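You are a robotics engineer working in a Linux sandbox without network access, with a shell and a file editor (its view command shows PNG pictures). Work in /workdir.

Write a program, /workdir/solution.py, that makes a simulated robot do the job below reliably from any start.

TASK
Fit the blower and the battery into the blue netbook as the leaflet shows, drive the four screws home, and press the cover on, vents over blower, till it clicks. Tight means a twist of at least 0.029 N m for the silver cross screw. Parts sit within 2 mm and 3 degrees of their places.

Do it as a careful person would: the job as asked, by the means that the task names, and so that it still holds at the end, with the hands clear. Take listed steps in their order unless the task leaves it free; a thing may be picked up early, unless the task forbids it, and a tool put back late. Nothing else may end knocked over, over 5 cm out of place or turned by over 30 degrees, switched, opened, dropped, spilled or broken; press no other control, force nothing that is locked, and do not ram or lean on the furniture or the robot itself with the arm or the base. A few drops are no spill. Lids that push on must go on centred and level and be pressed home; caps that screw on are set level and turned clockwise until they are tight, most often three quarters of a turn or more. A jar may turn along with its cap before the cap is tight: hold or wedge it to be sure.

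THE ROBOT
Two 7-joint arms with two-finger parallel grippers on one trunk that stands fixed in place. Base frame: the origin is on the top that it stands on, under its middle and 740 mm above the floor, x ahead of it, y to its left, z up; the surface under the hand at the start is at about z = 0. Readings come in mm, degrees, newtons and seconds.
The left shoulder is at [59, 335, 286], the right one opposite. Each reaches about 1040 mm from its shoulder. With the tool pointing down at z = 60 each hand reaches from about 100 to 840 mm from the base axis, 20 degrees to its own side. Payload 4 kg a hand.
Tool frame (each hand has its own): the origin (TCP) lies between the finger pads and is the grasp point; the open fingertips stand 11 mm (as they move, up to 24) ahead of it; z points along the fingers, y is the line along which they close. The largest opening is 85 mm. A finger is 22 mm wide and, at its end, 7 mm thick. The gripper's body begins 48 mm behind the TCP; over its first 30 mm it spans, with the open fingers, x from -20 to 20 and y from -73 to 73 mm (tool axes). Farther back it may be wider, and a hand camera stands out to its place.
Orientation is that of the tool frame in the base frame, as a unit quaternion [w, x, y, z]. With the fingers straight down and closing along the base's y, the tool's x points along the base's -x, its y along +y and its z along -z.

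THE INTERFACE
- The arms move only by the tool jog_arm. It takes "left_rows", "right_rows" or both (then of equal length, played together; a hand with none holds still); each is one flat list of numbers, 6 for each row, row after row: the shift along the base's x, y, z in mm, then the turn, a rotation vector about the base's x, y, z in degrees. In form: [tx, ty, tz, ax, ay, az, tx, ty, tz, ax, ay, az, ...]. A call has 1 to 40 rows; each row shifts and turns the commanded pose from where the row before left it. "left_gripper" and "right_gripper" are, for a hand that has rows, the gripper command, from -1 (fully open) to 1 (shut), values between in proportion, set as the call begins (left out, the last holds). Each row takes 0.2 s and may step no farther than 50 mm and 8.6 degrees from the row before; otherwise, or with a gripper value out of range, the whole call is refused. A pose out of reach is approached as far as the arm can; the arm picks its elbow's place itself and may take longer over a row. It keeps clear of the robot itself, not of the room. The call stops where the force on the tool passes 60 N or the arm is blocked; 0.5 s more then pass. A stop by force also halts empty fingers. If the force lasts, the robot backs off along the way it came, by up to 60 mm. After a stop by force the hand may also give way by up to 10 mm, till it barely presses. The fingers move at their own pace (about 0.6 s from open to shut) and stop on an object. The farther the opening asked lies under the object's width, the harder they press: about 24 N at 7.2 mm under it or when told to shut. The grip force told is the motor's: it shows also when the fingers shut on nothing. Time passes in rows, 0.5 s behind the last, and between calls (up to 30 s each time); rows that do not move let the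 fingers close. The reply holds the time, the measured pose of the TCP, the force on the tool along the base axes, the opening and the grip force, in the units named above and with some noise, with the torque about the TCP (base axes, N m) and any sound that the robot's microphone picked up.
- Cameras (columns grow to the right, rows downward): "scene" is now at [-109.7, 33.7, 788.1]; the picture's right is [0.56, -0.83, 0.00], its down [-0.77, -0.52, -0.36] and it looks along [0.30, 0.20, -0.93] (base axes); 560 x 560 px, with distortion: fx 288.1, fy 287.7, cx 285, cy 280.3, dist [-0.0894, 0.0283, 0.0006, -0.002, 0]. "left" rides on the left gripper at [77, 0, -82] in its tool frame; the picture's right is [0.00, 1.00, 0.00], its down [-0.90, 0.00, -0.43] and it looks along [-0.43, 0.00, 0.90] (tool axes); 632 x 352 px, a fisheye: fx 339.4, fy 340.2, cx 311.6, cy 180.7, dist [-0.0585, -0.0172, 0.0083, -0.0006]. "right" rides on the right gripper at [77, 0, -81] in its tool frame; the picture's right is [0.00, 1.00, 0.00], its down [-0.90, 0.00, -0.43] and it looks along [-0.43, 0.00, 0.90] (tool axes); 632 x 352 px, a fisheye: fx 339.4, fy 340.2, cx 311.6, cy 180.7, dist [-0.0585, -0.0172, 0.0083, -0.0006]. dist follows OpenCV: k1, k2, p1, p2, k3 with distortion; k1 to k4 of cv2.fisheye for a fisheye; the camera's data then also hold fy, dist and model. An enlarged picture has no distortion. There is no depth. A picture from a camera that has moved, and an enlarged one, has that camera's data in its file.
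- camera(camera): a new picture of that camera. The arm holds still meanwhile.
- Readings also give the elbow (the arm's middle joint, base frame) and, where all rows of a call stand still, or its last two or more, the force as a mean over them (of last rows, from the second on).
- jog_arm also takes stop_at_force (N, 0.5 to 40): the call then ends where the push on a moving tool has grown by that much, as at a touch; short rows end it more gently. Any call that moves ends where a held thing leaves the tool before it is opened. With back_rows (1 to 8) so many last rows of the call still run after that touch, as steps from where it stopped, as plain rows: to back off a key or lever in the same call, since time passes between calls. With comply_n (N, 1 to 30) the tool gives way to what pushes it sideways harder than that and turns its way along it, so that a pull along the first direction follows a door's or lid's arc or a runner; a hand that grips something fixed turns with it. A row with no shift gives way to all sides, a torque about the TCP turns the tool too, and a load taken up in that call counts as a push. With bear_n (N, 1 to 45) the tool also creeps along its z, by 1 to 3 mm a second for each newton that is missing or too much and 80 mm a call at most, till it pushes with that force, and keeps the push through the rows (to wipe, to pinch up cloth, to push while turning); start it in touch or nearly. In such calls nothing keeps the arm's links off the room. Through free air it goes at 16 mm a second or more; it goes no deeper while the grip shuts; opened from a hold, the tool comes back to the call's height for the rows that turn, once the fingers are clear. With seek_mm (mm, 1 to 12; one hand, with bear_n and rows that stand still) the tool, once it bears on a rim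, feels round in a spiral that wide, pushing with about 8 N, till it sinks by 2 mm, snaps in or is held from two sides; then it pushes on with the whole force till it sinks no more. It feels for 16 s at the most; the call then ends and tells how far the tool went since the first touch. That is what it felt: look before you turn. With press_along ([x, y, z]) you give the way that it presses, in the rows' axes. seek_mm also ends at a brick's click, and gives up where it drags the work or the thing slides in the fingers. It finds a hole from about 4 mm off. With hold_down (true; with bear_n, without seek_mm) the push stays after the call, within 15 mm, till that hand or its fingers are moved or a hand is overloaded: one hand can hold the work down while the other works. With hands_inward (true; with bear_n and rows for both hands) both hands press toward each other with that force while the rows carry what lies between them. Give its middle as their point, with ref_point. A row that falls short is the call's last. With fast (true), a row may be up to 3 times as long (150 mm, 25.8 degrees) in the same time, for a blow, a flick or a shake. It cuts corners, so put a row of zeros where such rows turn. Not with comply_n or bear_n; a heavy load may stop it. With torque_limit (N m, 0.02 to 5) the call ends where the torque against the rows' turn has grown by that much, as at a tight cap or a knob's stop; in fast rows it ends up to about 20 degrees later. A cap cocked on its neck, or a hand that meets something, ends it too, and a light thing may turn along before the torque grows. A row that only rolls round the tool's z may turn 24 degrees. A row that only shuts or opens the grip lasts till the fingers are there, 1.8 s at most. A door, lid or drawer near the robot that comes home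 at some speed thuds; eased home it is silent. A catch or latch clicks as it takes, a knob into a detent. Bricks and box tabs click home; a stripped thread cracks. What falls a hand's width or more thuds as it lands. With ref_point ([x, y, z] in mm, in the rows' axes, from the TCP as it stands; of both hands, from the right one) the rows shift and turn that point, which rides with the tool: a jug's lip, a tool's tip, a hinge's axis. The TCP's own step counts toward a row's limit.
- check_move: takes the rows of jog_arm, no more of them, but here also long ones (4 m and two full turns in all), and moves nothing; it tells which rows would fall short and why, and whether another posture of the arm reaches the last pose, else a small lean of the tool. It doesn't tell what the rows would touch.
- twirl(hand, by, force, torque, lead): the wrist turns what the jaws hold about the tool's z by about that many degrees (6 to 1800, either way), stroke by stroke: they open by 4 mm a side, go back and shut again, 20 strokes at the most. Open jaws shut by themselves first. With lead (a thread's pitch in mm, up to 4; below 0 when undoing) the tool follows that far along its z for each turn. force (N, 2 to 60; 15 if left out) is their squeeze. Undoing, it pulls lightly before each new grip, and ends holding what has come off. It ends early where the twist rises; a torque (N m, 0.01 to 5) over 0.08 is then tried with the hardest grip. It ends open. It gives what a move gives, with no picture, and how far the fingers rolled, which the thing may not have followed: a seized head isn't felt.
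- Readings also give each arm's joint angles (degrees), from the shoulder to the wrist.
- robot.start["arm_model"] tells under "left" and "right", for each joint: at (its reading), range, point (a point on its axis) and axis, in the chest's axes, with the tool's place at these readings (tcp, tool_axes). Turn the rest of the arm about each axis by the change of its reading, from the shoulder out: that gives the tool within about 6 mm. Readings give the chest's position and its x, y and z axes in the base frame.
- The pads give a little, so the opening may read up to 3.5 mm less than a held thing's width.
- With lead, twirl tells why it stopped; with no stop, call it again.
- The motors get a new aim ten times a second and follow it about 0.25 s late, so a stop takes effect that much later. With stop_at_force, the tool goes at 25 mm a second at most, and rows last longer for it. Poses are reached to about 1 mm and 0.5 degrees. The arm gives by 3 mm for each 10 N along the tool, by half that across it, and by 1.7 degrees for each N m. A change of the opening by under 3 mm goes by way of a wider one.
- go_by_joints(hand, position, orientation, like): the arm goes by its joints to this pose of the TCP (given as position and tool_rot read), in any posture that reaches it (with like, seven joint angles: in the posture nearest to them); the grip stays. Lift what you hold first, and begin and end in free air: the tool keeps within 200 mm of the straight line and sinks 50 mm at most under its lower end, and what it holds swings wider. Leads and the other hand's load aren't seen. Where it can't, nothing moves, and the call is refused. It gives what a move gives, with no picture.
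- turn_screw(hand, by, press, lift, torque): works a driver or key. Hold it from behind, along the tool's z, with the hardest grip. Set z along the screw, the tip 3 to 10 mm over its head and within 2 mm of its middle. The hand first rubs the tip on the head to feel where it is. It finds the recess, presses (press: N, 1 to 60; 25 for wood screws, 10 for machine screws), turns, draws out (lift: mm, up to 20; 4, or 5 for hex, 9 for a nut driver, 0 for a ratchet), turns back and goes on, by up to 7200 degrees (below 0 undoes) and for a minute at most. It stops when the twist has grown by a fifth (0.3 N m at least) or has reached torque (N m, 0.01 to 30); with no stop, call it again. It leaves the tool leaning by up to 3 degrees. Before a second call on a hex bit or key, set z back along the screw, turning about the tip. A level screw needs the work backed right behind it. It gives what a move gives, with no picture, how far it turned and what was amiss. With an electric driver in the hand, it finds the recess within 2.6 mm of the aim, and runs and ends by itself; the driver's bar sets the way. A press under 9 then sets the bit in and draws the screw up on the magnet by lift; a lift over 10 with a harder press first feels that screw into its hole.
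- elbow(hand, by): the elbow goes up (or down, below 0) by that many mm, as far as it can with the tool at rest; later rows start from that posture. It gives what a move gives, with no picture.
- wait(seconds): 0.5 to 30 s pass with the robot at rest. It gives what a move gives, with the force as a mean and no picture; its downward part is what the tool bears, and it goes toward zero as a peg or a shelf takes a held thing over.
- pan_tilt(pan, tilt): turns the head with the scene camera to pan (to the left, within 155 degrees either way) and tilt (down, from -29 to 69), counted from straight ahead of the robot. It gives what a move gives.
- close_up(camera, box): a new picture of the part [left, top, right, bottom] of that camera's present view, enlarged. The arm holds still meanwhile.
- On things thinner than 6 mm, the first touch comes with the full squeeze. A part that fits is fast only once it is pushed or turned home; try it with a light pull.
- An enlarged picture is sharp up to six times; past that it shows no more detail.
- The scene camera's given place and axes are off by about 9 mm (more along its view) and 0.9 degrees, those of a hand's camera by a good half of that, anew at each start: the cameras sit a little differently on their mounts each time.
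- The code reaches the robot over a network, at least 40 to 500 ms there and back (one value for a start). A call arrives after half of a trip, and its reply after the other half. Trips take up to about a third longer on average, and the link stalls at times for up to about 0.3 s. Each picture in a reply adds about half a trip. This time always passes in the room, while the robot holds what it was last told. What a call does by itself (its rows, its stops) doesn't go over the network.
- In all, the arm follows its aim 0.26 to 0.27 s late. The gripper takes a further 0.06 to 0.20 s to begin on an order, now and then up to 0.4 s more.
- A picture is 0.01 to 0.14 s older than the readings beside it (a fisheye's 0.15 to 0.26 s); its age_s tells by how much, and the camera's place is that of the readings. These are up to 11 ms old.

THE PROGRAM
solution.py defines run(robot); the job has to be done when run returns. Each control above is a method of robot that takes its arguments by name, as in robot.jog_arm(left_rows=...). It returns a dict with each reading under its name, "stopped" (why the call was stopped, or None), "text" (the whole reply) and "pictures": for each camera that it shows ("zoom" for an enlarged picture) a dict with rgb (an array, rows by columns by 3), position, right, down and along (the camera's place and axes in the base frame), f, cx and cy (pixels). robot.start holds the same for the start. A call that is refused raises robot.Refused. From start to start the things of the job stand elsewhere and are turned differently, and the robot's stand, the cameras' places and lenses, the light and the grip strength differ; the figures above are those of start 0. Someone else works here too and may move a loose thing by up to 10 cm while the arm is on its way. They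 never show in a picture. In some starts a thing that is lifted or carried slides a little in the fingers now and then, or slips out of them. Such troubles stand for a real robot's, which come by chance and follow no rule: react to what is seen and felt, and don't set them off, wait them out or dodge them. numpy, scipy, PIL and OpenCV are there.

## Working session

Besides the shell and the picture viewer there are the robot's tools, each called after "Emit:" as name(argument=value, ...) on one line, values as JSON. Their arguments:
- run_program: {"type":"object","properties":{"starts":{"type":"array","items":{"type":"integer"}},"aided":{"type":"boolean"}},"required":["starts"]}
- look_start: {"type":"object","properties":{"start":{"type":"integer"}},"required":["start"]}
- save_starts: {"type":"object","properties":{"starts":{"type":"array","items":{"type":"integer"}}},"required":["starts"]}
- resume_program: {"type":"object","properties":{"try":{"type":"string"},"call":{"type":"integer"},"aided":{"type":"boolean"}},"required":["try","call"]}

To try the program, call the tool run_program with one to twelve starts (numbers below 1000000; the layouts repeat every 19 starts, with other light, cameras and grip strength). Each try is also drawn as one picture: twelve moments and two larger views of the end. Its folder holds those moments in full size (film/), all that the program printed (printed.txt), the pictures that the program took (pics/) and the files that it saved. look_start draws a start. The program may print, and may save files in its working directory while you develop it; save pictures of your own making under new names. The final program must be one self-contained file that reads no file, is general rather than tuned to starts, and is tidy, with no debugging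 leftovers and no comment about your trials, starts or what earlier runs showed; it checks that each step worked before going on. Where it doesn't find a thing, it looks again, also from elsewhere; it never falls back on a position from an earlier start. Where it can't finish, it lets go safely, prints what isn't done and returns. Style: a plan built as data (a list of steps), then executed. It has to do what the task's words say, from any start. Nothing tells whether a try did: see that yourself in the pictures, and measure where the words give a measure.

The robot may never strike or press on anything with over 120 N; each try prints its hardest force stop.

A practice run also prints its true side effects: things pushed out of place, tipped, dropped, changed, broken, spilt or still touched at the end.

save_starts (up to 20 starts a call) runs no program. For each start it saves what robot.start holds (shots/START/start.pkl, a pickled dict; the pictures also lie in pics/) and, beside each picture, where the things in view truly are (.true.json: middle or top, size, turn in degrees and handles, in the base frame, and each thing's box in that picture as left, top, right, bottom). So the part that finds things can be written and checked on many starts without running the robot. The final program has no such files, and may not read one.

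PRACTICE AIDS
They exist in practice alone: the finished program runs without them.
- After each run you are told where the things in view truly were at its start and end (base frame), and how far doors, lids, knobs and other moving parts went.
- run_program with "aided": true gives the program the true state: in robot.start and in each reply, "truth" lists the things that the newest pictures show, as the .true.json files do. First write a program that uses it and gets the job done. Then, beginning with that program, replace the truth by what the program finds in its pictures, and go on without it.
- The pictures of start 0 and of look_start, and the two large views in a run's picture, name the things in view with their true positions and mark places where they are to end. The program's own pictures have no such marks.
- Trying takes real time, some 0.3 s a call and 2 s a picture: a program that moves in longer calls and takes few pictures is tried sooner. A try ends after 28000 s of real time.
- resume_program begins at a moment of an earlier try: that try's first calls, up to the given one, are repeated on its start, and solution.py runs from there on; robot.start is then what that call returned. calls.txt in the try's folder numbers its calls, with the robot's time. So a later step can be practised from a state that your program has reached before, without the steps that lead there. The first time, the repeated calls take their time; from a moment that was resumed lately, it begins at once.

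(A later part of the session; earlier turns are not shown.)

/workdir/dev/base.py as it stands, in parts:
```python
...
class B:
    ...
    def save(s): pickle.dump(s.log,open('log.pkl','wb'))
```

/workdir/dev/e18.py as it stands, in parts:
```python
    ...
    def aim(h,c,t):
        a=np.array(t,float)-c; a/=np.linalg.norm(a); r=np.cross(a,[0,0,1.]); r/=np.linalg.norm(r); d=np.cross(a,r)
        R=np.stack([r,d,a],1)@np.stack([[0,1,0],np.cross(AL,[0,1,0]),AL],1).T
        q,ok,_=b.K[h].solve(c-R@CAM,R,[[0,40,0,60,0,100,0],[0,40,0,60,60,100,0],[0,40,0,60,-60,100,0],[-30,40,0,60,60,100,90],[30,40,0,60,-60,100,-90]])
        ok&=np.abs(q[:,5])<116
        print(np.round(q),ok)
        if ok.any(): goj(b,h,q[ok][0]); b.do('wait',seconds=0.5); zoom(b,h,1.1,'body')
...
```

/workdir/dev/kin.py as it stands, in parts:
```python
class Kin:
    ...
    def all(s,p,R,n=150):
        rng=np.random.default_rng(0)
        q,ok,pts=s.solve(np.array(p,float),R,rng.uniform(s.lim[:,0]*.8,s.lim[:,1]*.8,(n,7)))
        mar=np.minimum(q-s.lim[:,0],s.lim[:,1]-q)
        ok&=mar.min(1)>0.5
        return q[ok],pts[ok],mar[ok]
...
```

View /tmp/a.png

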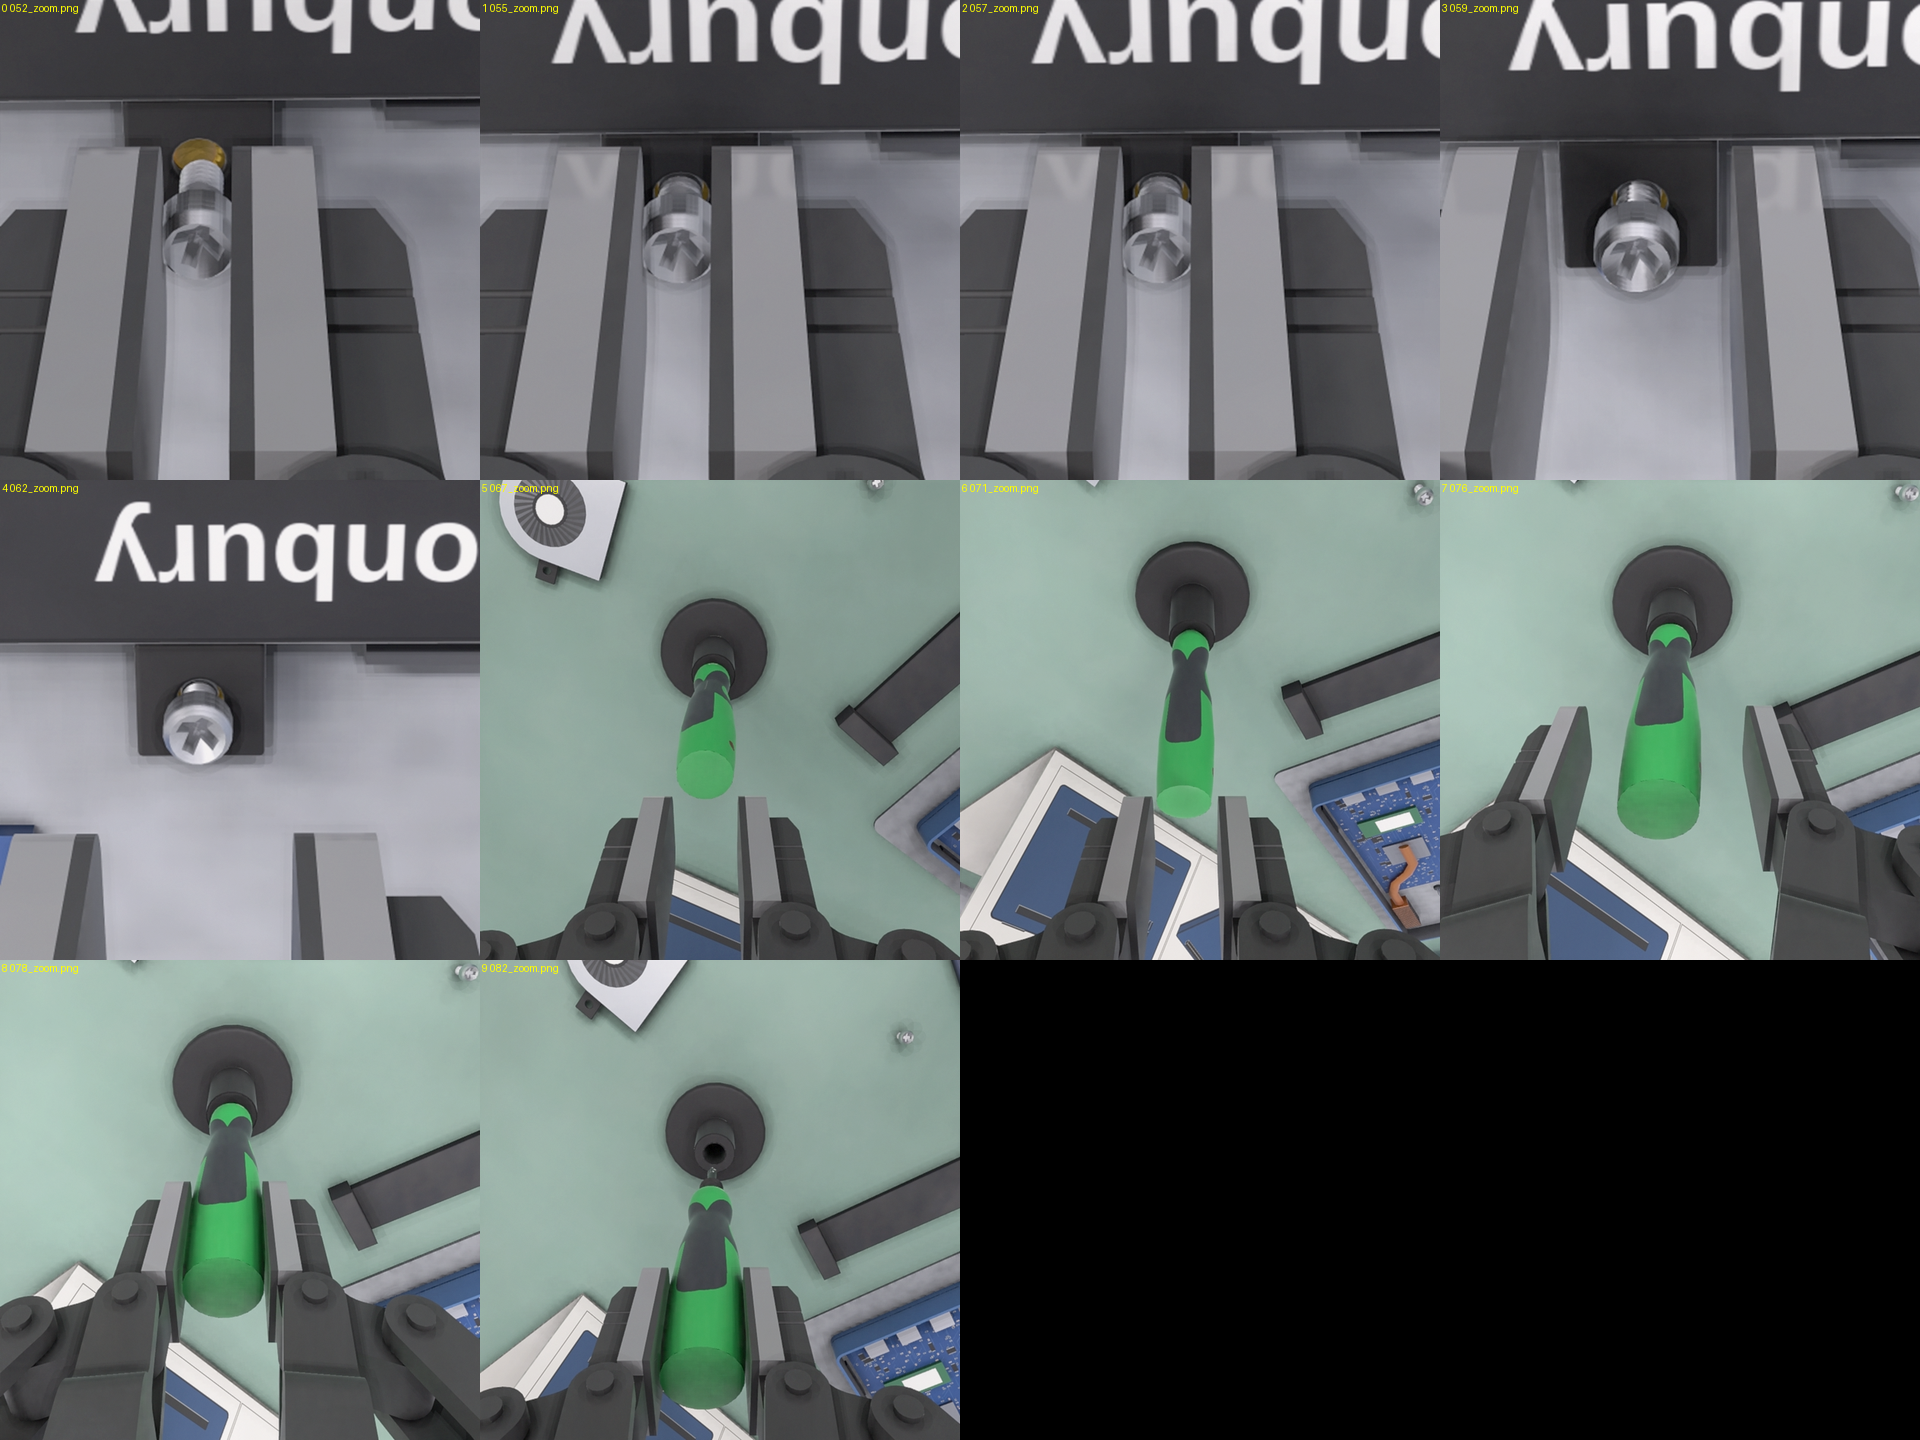

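View /tmp/b.png

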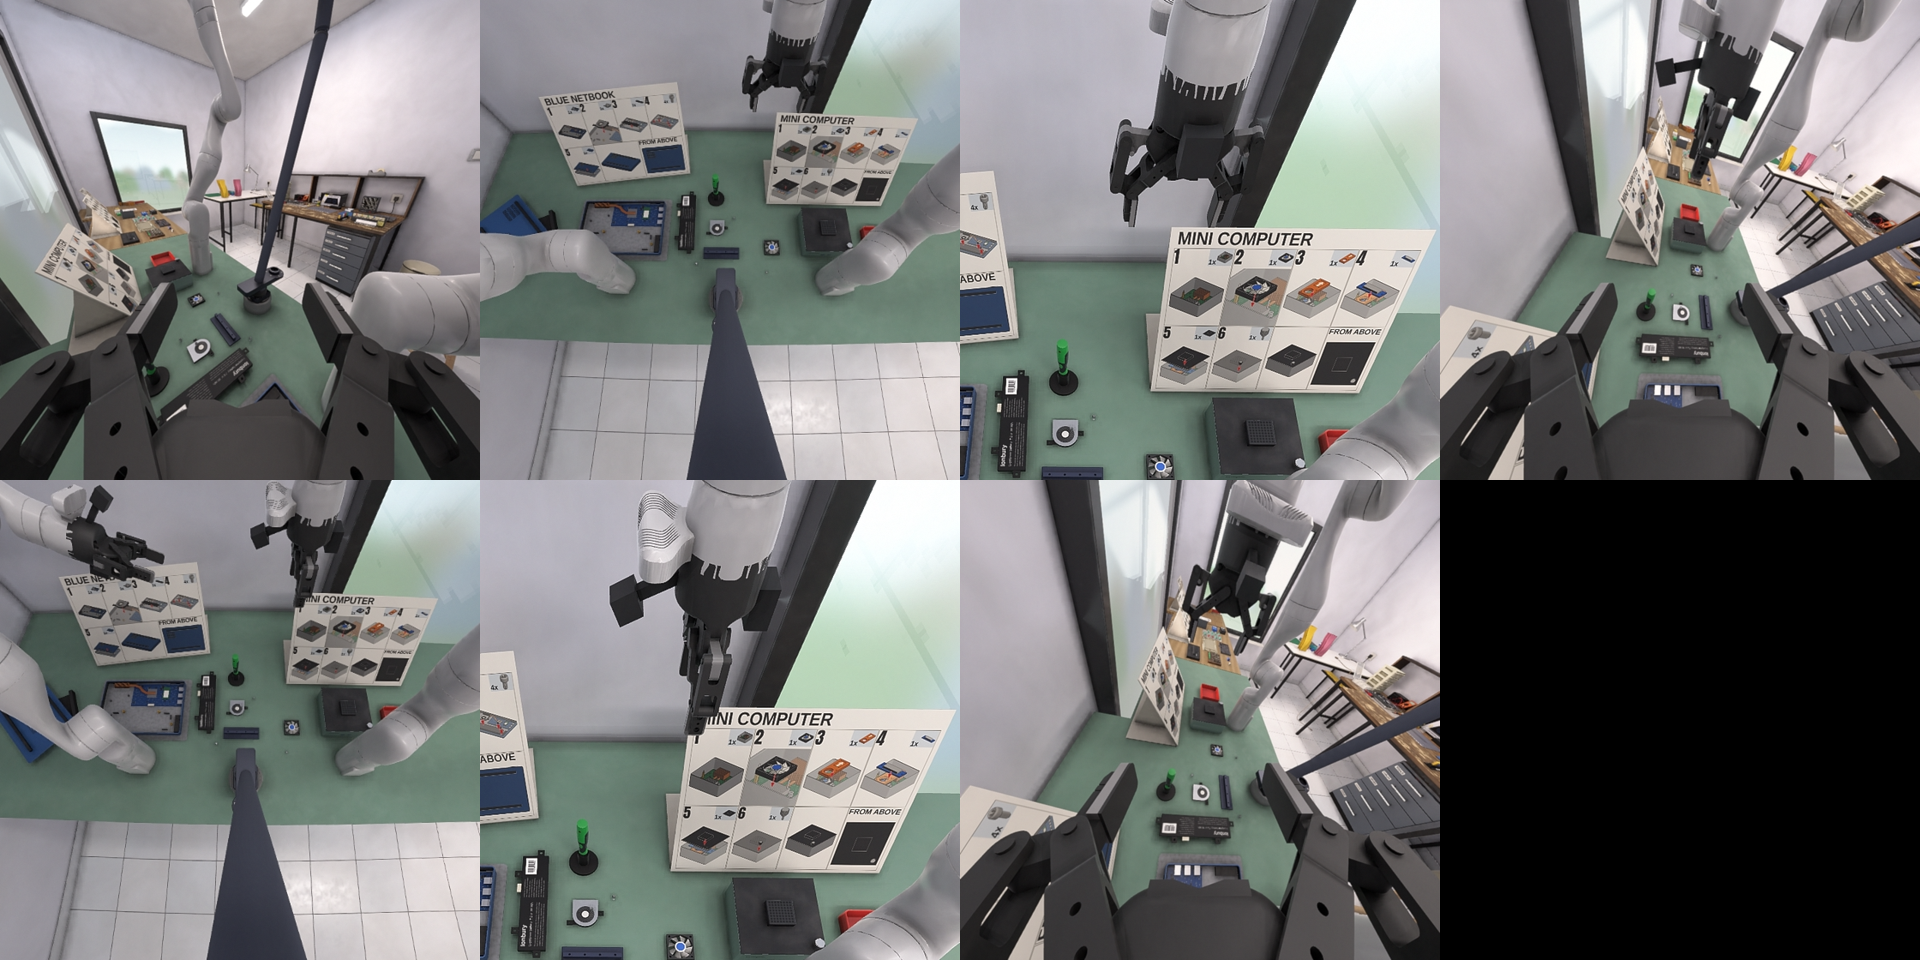

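```bash
mkdir -p /workdir/src; cd /workdir/src; cat > a_geometry.py <<'E'
import itertools
from collections import namedtuple

import cv2
import numpy as np
from scipy.optimize import least_squares
from scipy.spatial.transform import Rotation


class Trouble(Exception):
    """Something that a step cannot put right by itself."""


# ---------------------------------------------------------------- frames

def frame(shift=(0, 0, 0), turn=(0, 0, 0)):
    """A 4 x 4 pose from a shift and a rotation vector."""
    pose = np.eye(4)
    pose[:3, :3] = cv2.Rodrigues(np.radians(np.array(turn, float)))[0]
    pose[:3, 3] = shift
    return pose


def flat(x=0.0, y=0.0, z=0.0, yaw=0.0):
    return frame((x, y, z), (0, 0, yaw))


def apply(pose, points):
    return np.asarray(points, float) @ pose[:3, :3].T + pose[:3, 3]


def inverse(pose):
    return np.linalg.inv(pose)


def turn_of(pose):
    return np.degrees(Rotation.from_matrix(pose[:3, :3]).as_rotvec())


def yaw_of(pose):
    return np.degrees(np.arctan2(pose[1, 0], pose[0, 0]))


def tilt_of(pose):
    return np.degrees(np.arccos(np.clip(pose[2, 2], -1, 1)))


def apart(a, b):
    """The level distance between two poses."""
    return np.hypot(*(a - b)[:2, 3])


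def length(vectors):
    return np.linalg.norm(vectors, axis=-1)


def unit(vectors):
    return vectors / np.maximum(length(vectors), 1e-9)[..., None]


def corners(*spans):
    return np.array(list(itertools.product(*spans)), float)


DOWN = frame(turn=(0, 180, 0))

E
cat > b_models.py <<'E'

# ---------------------------------------------------------------- what the things look like

def disc(u, v, radius, start=0, end=360):
    angles = np.radians(np.arange(start, end + 1e-6, 15))
    return np.stack([u + radius * np.cos(angles), v + radius * np.sin(angles)], 1)


def rect(u0, u1, v0, v1, radius=0):
    centres = ((u1 - radius, v1 - radius), (u0 + radius, v1 - radius),
               (u0 + radius, v0 + radius), (u1 - radius, v0 + radius))
    return np.vstack([disc(u, v, radius, 90 * i, 90 * i + 90) for i, (u, v) in enumerate(centres)])


def around(u, v, half):
    return rect(u - half, u + half, v - half, v + half)


# How a part stands out from what lies round it, as weights on red, green and blue.
LIGHTER, BLUER, GREENER = np.array([[.58, .58, .58], [-.75, -.2, .95], [-.5, 1, -.5]])
DARKER, WARMER, ANYHOW = -LIGHTER, -BLUER, np.zeros(3)
MAT, BLUE, BLACK = (95, 120, 100), (40, 75, 130), (45, 45, 47)
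GREY, SILVER, WHITE = (125, 125, 130), (155, 155, 162), (205, 205, 205)
COPPER, BRASS, GREEN = (160, 95, 55), (170, 135, 50), (35, 145, 55)

# A part is an outline at the height `top`; a solid one reaches down to `bottom`.
Part = namedtuple("Part", "outline top colour contrast bottom", defaults=(None, None))


class Model:
    """A thing as painted parts (to find it) and as points on their edges (to measure it)."""

    def __init__(self, parts, level, spacing, round_=False):
        self.parts, self.level, self.round = parts, level, round_
        outlines = np.vstack([part.outline for part in parts])
        self.radius = length(outlines).max()
        self.grain = self.radius / 400
        self.rasters = [self.raster(part.outline) for part in parts]
        rows = []
        for index, part in enumerate(parts):
            if part.contrast is None:
                continue
            ring = np.vstack([part.outline, part.outline[:1]])
            run = np.r_[0, np.cumsum(length(np.diff(ring, axis=0)))]
            count = max(16, int(run[-1] / spacing))
            stations = (np.arange(count) + 0.5) * run[-1] / count
            before, points, after = (np.stack([np.interp(stations + ds, run, ring[:, i]) for i in (0, 1)], 1)
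                                     for ds in (-0.4, 0, 0.4))
            for point, (du, dv), straight in zip(points, unit(after - before), length(after - before) > 0.78):
                if straight:
                    bottom = part.top if part.bottom is None else part.bottom
                    rows.append([*point, part.top, dv, -du, 0, bottom, index, *part.contrast])
        rows = np.array(rows)
        self.points, self.normals, self.bottoms = rows[:, :3], rows[:, 3:6], rows[:, 6]
        self.owners, self.contrasts = rows[:, 7].astype(int), rows[:, 8:]

    def raster(self, outline):
        image = np.zeros((803, 803), np.uint8)
        return cv2.fillPoly(image, [np.round(outline / self.grain + 401).astype(np.int32)], 1) > 0

    def edges(self, eye):
        """The edge points as seen from `eye` (in the thing's axes), and which of them show."""
        points = self.points.copy()
        facing = np.sum(self.normals * (eye - points), 1) > 0
        points[facing, 2] = self.bottoms[facing]
        rays = eye - points
        shown = np.full(len(points), eye[2] > points[:, 2].max())
        outside = points + 0.5 * self.normals
        for index, (part, raster) in enumerate(zip(self.parts, self.rasters)):
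            if part.bottom is None:
                continue
            for height in np.linspace(part.bottom, part.top, 3):
                rise = np.maximum(height - points[:, 2], 0)
                crossing = outside + rays * (rise / np.maximum(rays[:, 2], 1))[:, None]
                column, row = np.clip(np.round(crossing[:, :2] / self.grain + 401), 0, 802).astype(int).T
                shown &= ~(raster[row, column] & (self.owners != index) & (part.top > points[:, 2] + 0.05))
        return points, shown

    def painted(self, yaw, scale):
        """The thing from above, `scale` mm a pixel, and the pixels that belong to it or its edge."""
        half, fine = int(self.radius / scale) + 4, 3
        size = (2 * half + 1) * fine
        image, mask = np.full((size, size, 3), MAT, np.uint8), np.zeros((size, size), np.uint8)
        for part in self.parts:
            outline = part.outline @ flat(yaw=yaw)[:2, :2].T * fine / scale + (size - 1) / 2
            cv2.fillPoly(image, [np.round(outline).astype(np.int32)], part.colour)
            cv2.fillPoly(mask, [np.round(outline).astype(np.int32)], 1)
        image = cv2.resize(image, (2 * half + 1,) * 2, interpolation=cv2.INTER_AREA)
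        return image, cv2.dilate(mask[1::fine, 1::fine], np.ones((5, 5), np.uint8))


HOLES = ((-107, -60), (-60, -17), (60, -17), (107, -60))
TABS = [(u, v + 50) for u, v in HOLES]
TAB_TOP = 8.2

NETBOOK = Model([
    Part(rect(-140, 140, -95, 95, 6), 24, BLUE, BLUER, 2),
    Part(rect(-137.5, 137.5, -92.5, 92.5, 4), 24, BLACK, WARMER),
    Part(rect(-133, 133, -89, 89), 10, GREY),
    Part(rect(-40, 135, 5, 88), 12.6, BLUE, BLUER),
    Part(rect(-110, -58, 75, 90), 20, COPPER),
    Part(rect(12, 44, 36, 68), 16, SILVER, LIGHTER),
    Part(rect(66, 88, 30, 74), 15, MAT),
    Part(rect(69, 85, 36, 62), 16, WHITE, LIGHTER),
    Part(rect(20, 40, 5, 11), 16, WHITE, LIGHTER),
    *[Part(rect(118, 135, v - 7, v + 7), 18, WHITE, LIGHTER) for v in (18, 42, 66)],
    *[Part(rect(u - 9, u + 9, -88, -29), 18, BLACK, DARKER) for u in (-125, 125)],
    *[Part(disc(u, v, 4.3), 16.6, BRASS, WARMER) for u, v in HOLES],
], level=16, spacing=5)
NETBOOK.parts[0] = NETBOOK.parts[0]._replace(bottom=None)

BLOWER = Model([
    Part(rect(24, 35.5, -4, 6), 5, BLACK, DARKER, 3.5),
    Part(rect(-35.5, -16, -24, -14), 5, BLACK, DARKER, 3.5),
    Part(disc(30, 1, 2), 5, MAT),
    Part(disc(-30, -19, 2), 5, MAT),
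    Part(np.vstack([disc(0, -3, 24.5, 180, 360), [[24.5, 27.5], [-24.5, 27.5]]]), 8, SILVER, ANYHOW, 0),
    Part(disc(0, -3, 17.3), 8, (70, 70, 72), DARKER),
    Part(disc(0, -3, 6.8), 8, WHITE, LIGHTER),
], level=8, spacing=2)

BATTERY = Model([
    *[Part(around(u, v, 7), TAB_TOP, BLACK, DARKER, 6.6) for u, v in TABS],
    *[Part(disc(u, v, 2.65), TAB_TOP, MAT, LIGHTER) for u, v in TABS],
    Part(rect(20.5, 39.5, 26, 34), 7, WHITE),
    Part(rect(-100, 100, -26, 26), 10, BLACK, DARKER, 0),
    Part(rect(58, 95, -3.5, 19), 10, WHITE, LIGHTER),
], level=10, spacing=3)

STRIPS = (73.5, -66)
COVER = Model([
    Part(rect(-140, 140, -95, 95, 8), 5, BLUE, BLUER, 3),
    *[Part(rect(u - 1.3, u + 1.3, v - 6, v + 6), 5, BLACK, DARKER)
      for u in np.linspace(-110, -60, 11) for v in (24, 40, 56)],
    Part(rect(-22, 60, -33, -4), 5, (45, 70, 110)),
    *[Part(rect(-110, 110, v - 5, v + 5, 2), 13, BLACK, WARMER, 5) for v in STRIPS],
], level=6, spacing=5)

E
cat > c_vision.py <<'E'

# ---------------------------------------------------------------- pictures

class View:
    """An enlarged picture. `mount` is the shared correction of its camera's given place and axes."""

    def __init__(self, picture, carrier, mount):
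        self.rgb = picture["rgb"].astype(np.float32)
        self.f, self.centre = picture["f"], np.array([picture["cx"], picture["cy"]])
        self.carrier, self.mount, self.aim = carrier, mount, np.eye(4)
        self.aim[:3, :3] = carrier[:3, :3].T @ axes_of(picture)
        self.clear = (self.rgb.sum(-1) > 0).astype(np.uint8)
        self.clear[:2] = self.clear[-2:] = self.clear[:, :2] = self.clear[:, -2:] = 0

    @property
    def camera(self):
        return self.carrier @ frame(self.mount[:3], self.mount[3:]) @ self.aim

    def pixels(self, points):
        local = apply(inverse(self.camera), points)
        return self.centre + self.f * local[..., :2] / np.maximum(local[..., 2:], 1e-3)

    def ground(self, pixels, height):
        """Where the rays through these pixels meet the level plane at `height`."""
        camera, offsets = self.camera, (np.asarray(pixels, float) - self.centre) / self.f
        rays = offsets @ camera[:3, :2].T + camera[:3, 2]
        return camera[:3, 3] + rays * (height - camera[2, 3]) / np.minimum(rays[..., 2:], -0.05)

    def sample(self, points):
        """The colours at a grid of points, and where they are not hidden."""
        pixels = np.clip(self.pixels(points), -9, 9999).astype(np.float32)
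        return (cv2.remap(self.rgb, pixels, None, cv2.INTER_LINEAR),
                cv2.remap(self.clear, pixels, None, cv2.INTER_NEAREST) > 0)

    def hide(self, points):
        """Mark the convex body with these corners as part of the robot."""
        ahead = apply(inverse(self.camera), points)[:, 2] > 5
        if ahead.sum() > 2:
            hull = cv2.convexHull(np.clip(self.pixels(points[ahead]), -2e4, 2e4).astype(np.int32))
            cv2.fillConvexPoly(self.clear, hull, 0)


def axes_of(picture):
    left, _, right = np.linalg.svd(np.stack([picture["right"], picture["down"], picture["along"]], 1))
    return left @ right


class Chart:
    """Pictures laid flat on a level plane. Columns run along x, rows along y."""

    def __init__(self, views, low, high, height, scale):
        self.low, self.scale = np.array(low[:2], float), scale
        xs, ys = (np.arange(low[i], high[i], scale) for i in (0, 1))
        self.rgb = np.zeros((len(ys), len(xs), 3), np.float32)
        sharpness = np.zeros(self.rgb.shape[:2], np.float32)
        for view in views:
            reach = view.ground(corners(*[(0, len(view.rgb))] * 2), height)[:, :2]
            (c0, r0), (c1, r1) = np.maximum(self.cell([reach.min(0), reach.max(0)]), 0).astype(int)
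            grid = np.stack(np.broadcast_arrays(xs[c0:c1], ys[r0:r1, None], height), -1)
            if not grid.size:
                continue
            detail = view.f / length(grid - view.camera[:3, 3])
            sharp, view.rgb = view.rgb, cv2.GaussianBlur(view.rgb, (0, 0), max(0.3, 0.4 * scale * detail.mean()))
            colours, clear = view.sample(grid)
            view.rgb = sharp
            better = clear & (detail > sharpness[r0:r1, c0:c1])
            self.rgb[r0:r1, c0:c1][better] = colours[better]
            sharpness[r0:r1, c0:c1][better] = detail[better]
        self.seen = sharpness > 0

    def cell(self, points):
        return (np.asarray(points, float)[..., :2] - self.low) / self.scale

    def place(self, cells):
        return self.low + np.asarray(cells, float) * self.scale


def shades(rgb):
    """Brightness and two colour differences; light and colour cast only add to them."""
    red, green, blue = np.moveaxis(np.log(np.asarray(rgb, np.float32) + 10), -1, 0)
    return np.stack([(red + green + blue) / 3, blue - red, green - (red + blue) / 2], -1)


def peaks(score, spacing, count, least):
    """The highest separate peaks of a picture, as (column, row, value)."""
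    score, found = score.copy(), []
    while len(found) < count and score.max() > least:
        row, column = np.unravel_index(score.argmax(), score.shape)
        found.append((column, row, score[row, column]))
        cv2.circle(score, (int(column), int(row)), int(spacing), float(least), -1)
    return found


def likely_poses(model, views, low, high, base=0.0, count=4):
    """Level poses, within a rectangle of the table, at which the pictures resemble the model."""
    scale = model.radius / 32
    margin = (int(model.radius / scale) + 4) * scale
    chart = Chart(views, np.subtract(low, margin), np.add(high, margin + scale), base + model.level, scale)
    if not chart.seen.any():
        return []
    image = shades(chart.rgb)
    image[~chart.seen] = np.median(image[chart.seen], 0)
    image = cv2.GaussianBlur(image - image.mean((0, 1)), (0, 0), 0.8)
    found = []
    for yaw in np.arange(0, 1 if model.round else 360, 6):
        paint, mask = model.painted(yaw, scale)
        mask = mask.astype(np.float32) / mask.sum()
        paint = cv2.GaussianBlur(shades(paint), (0, 0), 0.8)
        paint -= np.einsum("ij,ijk->k", mask, paint)
        power = np.einsum("ij,ijk->", mask, paint ** 2)
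        inner = np.s_[len(mask) // 2:-(len(mask) // 2), len(mask) // 2:-(len(mask) // 2)]
        spread = (cv2.filter2D((image ** 2).sum(-1), -1, mask) - (cv2.filter2D(image, -1, mask) ** 2).sum(-1))[inner]
        score = cv2.matchTemplate(image, paint * mask[..., None], cv2.TM_CCORR)
        score /= np.sqrt(power * (np.maximum(spread, 0) + 0.1 * power))
        found += [(value, flat(*(chart.place((column, row)) + margin), base, yaw))
                  for column, row, value in peaks(score, 16, 2, 0.25)]
    best = []
    for _, pose in sorted(found, key=lambda entry: -entry[0]):
        if all(apart(pose, other) > model.radius / 4 or pose[:2, 0] @ other[:2, 0] < 0.9 for other in best):
            best.append(pose)
    return best[:count]


Match = namedtuple("Match", "view points pixels across found offsets")
Fit = namedtuple("Fit", "pose score shown")


def match_edges(model, pose, view, reach):
    """For each edge point that shows, the strongest fitting edge within `reach` mm across it."""
    eye = view.camera[:3, 3]
    points, shown = model.edges(apply(inverse(pose), eye))
    places, normals = apply(pose, points), model.normals @ pose[:3, :3].T
    tangents = np.cross(pose[:3, 2], normals)
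    pixel = np.median(length(places - eye)) / view.f
    step = max(pixel * 0.7, reach / 12)
    count = int(np.ceil(max(reach, 2 * pixel) / step))
    offsets = np.arange(-count - 3, count + 4) * step
    lines = places[:, None] + offsets[:, None] * normals[:, None]
    samples = [view.sample(lines + side * step * tangents[:, None]) for side in (-1.5, 0, 1.5)]
    shown &= samples[1][1].all(1)
    colours = sum(sample[0] for sample in samples) / 3
    inward = cv2.filter2D(colours, -1, np.array([[0.5, 1, 0, -1, -0.5]]))[:, 2:-2]
    strength = np.where(model.contrasts.any(1)[:, None], np.sum(inward * model.contrasts[:, None], -1), length(inward))
    strength /= colours.mean((1, 2))[:, None] + 30
    middle, inner = strength[:, 1:-1], offsets[3:-3]
    ridges = (middle >= strength[:, :-2]) & (middle >= strength[:, 2:]) & (middle > 0.07)
    best = np.argmax(ridges * np.minimum(middle, 0.6) * np.exp(-(inner / inner[-1]) ** 2), 1)
    rows = np.arange(len(best))
    a, b, c = (strength[rows, best + i] for i in range(3))
    offset = inner[best] + step * np.clip(0.5 * (c - a) / np.maximum(2 * b - a - c, 1e-6), -1, 1)
    edge = places + offset[:, None] * normals
    pixels = view.pixels(edge)
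    across = unit(view.pixels(edge + tangents) - pixels)[:, ::-1] * (1, -1) * (length(edge - eye) / view.f)[:, None]
    slack = max(0.45, 1.2 * pixel)
    return Match(view, points[shown], pixels[shown], across[shown], ridges[rows, best][shown], offset[shown] / slack)


LEVEL = (10, 10, 0, 0, 0, 10)
LOOSE = (10, 10, 6, 4, 4, 10)


def measure(model, views, pose, reach, play=LEVEL, pivot=None, mount=None, mount_play=(6, 6, 6, .6, .6, .6)):
    """Fit the model's edges to the pictures.

    `play` is how far the pose may be off along and about the axes of `pivot`. With `mount`,
    that camera's correction is fitted too. The score is the share of edge points that agree.
    """
    pivot = pose if pivot is None else pivot
    rest, play = inverse(pivot) @ pose, np.array(play, float)

    def posed(values):
        if mount is not None:
            mount[:] = values[6:] * mount_play
        return pivot @ frame(values[:3] * play[:3], values[3:6] * play[3:]) @ rest

    def errors(values):
        trial = posed(values)
        misses = np.concatenate([np.sum((m.view.pixels(apply(trial, m.points)) - m.pixels) * m.across, 1)[m.found]
                                 for m in matches]) / width
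        return np.r_[misses / np.sqrt(1 + np.abs(misses)) / (1 + misses ** 2 / 16) ** 0.25, 0.7 * values]

    values = np.zeros(6) if mount is None else np.r_[np.zeros(6), mount / mount_play]
    for reach in np.geomspace(max(reach, 1), 0.8, 5):
        matches = [match_edges(model, posed(values), view, reach) for view in views]
        width = reach / 3
        values = least_squares(errors, values, method="lm", diff_step=None, xtol=1e-4, max_nfev=120).x
    pose = posed(values)
    matches = [match_edges(model, pose, view, 0.8) for view in views]
    agree = np.concatenate([m.found & (np.abs(m.offsets) < 1) for m in matches])
    return Fit(pose, agree.sum() / (len(agree) + 4), len(agree) / len(model.points) / len(views))

E
cat > /workdir/dev/v.py <<'E'
import sys,pickle,glob,numpy as np,cv2,time
from PIL import Image,ImageDraw
for f in sorted(glob.glob('/workdir/src/[a-y]_*.py')): exec(compile(open(f).read(),f,'exec'))
np.set_printoptions(precision=2,suppress=True,linewidth=170)
def qpose(p,q):
    T=np.eye(4); T[:3,:3]=Rotation.from_quat([q[1],q[2],q[3],q[0]]).as_matrix(); T[:3,3]=p; return T
MOUNT={'left':np.zeros(6),'right':np.zeros(6),'scene':np.zeros(6)}
def oldview(p):
    if p['cam']=='scene':
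        c=np.eye(4); c[:3,3]=p['position']; return View(p,c,MOUNT['scene'])
    T=qpose(p['tcp'],p['quat']); v=View(p,T@flat(77.2,0,-81.4),MOUNT[p['cam']]); v.tool=T; return v
def load(r): return pickle.load(open(f'/workdir/runs/{r}_start3/log.pkl','rb'))
def overlay(view,model,pose,size=None,reach=0.8,text=''):
    im=(255*(view.rgb/255)**0.7); im[view.clear==0]*=(1,0.6,0.6); k=2
    I=Image.fromarray(im.astype(np.uint8)).resize((im.shape[1]*k,)*2,Image.BICUBIC); d=ImageDraw.Draw(I)
    if model is not None:
      m=match_edges(model,pose,view,reach)
      for u,f,o in zip(view.pixels(apply(pose,m.points)),m.found,m.offsets):
        x,y=(u+0.5)*k; d.ellipse([x-2,y-2,x+2,y+2],fill=(0,255,0) if f and abs(o)<1 else (255,0,0))
    if size: I=I.resize((size,size),Image.LANCZOS)
    ImageDraw.Draw(I).text((3,3),text,fill=(255,255,0))
    return I
def sheet(ims,n,path='/tmp/a.png'):
    w,h=ims[0].size; W=Image.new('RGB',(w*n,h*((len(ims)+n-1)//n)))
    for k,I in enumerate(ims): W.paste(I,((k%n)*w,(k//n)*h))
    W.save(path)
def show(T): return np.r_[T[:3,3],yaw_of(T),tilt_of(T)]
E
cd /workdir/dev; cat > t5.py <<'E'
from v import *
L=load('004'); V=[oldview(p) for p in L if p['box'] is not None and p['tag']=='nb']
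print(len(V),[v.f for v in V])
t=time.time()
for v in V:
    c=likely_poses(NETBOOK,[v],(100,-80),(350,200)); f=measure(NETBOOK,[v],c[0],8); print(show(c[0]),show(f.pose),f[1:])
print(time.time()-t)
f=measure(NETBOOK,V,flat(235,50,0,-90),8,play=(10,10,1,0,0,5),mount=MOUNT['right']); print(show(f.pose),f[1:],MOUNT['right'])
sheet([overlay(v,NETBOOK,f.pose,960) for v in V[:4]],2)
E
python3 t5.py
```

```text
4 [396.8, 396.8, 396.8, 396.8]Traceback (most recent call last):
  File "/workdir/dev/t5.py", line 6, in <module>
    c=likely_poses(NETBOOK,[v],(100,-80),(350,200)); f=measure(NETBOOK,[v],c[0],8); print(show(c[0]),show(f.pose),f[1:])
  File "/workdir/src/c_vision.py", line 113, in likely_poses
    score = cv2.matchTemplate(image, paint * mask[..., None], cv2.TM_CCORR)
cv2.error: OpenCV(4.12.0) /io/opencv/modules/imgproc/src/templmatch.cpp:1168: error: (-215:Assertion failed) (depth == CV_8U || depth == CV_32F) && type == _templ.type() && _img.dims() <= 2 in function 'matchTemplate'
```

View /tmp/a.png

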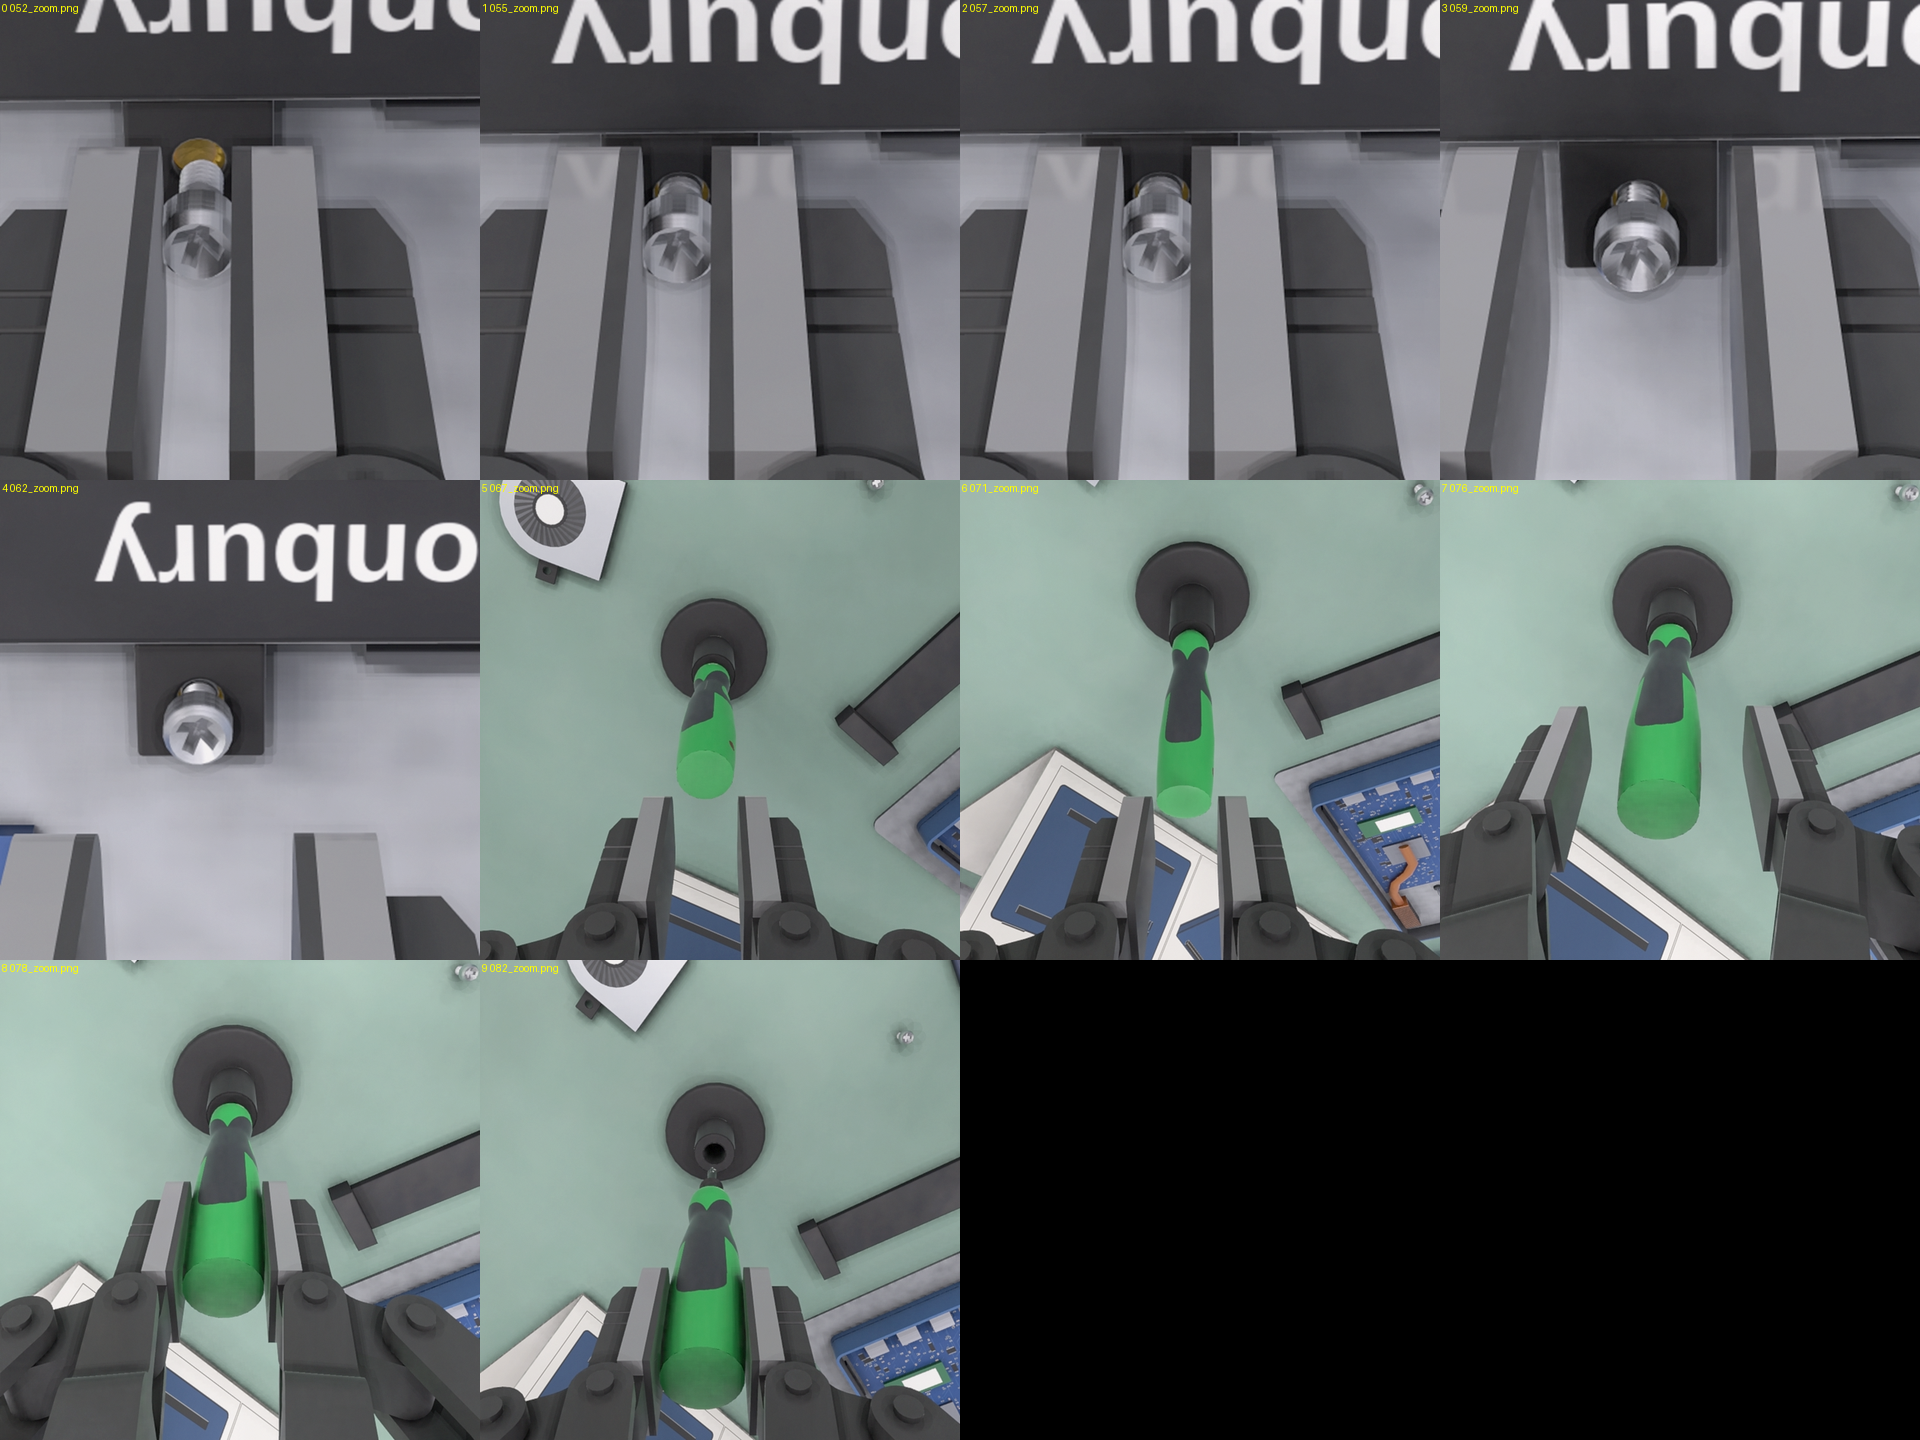

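```bash
cd /workdir/src; python3 - <<'E'
import re
s=open('b_models.py').read()
s=s.replace("NETBOOK.parts[0] = NETBOOK.parts[0]._replace(bottom=None)\n","")
s=s.replace("(self.owners != index) & (part.top","(self.owners < index) & (part.top")
open('b_models.py','w').write(s)
s=open('c_vision.py').read()
s=s.replace("mask = mask.astype(np.float32) / mask.sum()","mask = (mask / mask.sum()).astype(np.float32)")
open('c_vision.py','w').write(s)
E
cd ../dev; rm /tmp/a.png; python3 t5.py
```

```text
4 [396.8, 396.8, 396.8, 396.8]
[235.57  45.14   0.   -90.     0.  ] [234.28  46.04   0.   -89.82   0.  ] (np.float64(0.6278735632183908), 1.0)
[235.57  45.14   0.   -90.     0.  ] [236.81  47.19   0.   -89.79   0.  ] (np.float64(0.6293103448275862), 1.0)
[235.57  45.14   0.   -90.     0.  ] [235.51  46.24   0.   -89.83   0.  ] (np.float64(0.7988505747126436), 1.0)
[240.78  50.35   0.   -90.     0.  ] [238.56  49.4    0.   -89.85   0.  ] (np.float64(0.7255747126436781), 1.0)
2.354788064956665
[235.54  49.98  -2.41 -89.62   0.  ] (np.float64(0.8055555555555556), 1.0) [-0.05  2.71  0.95 -0.05 -0.05 -0.2 ]
```

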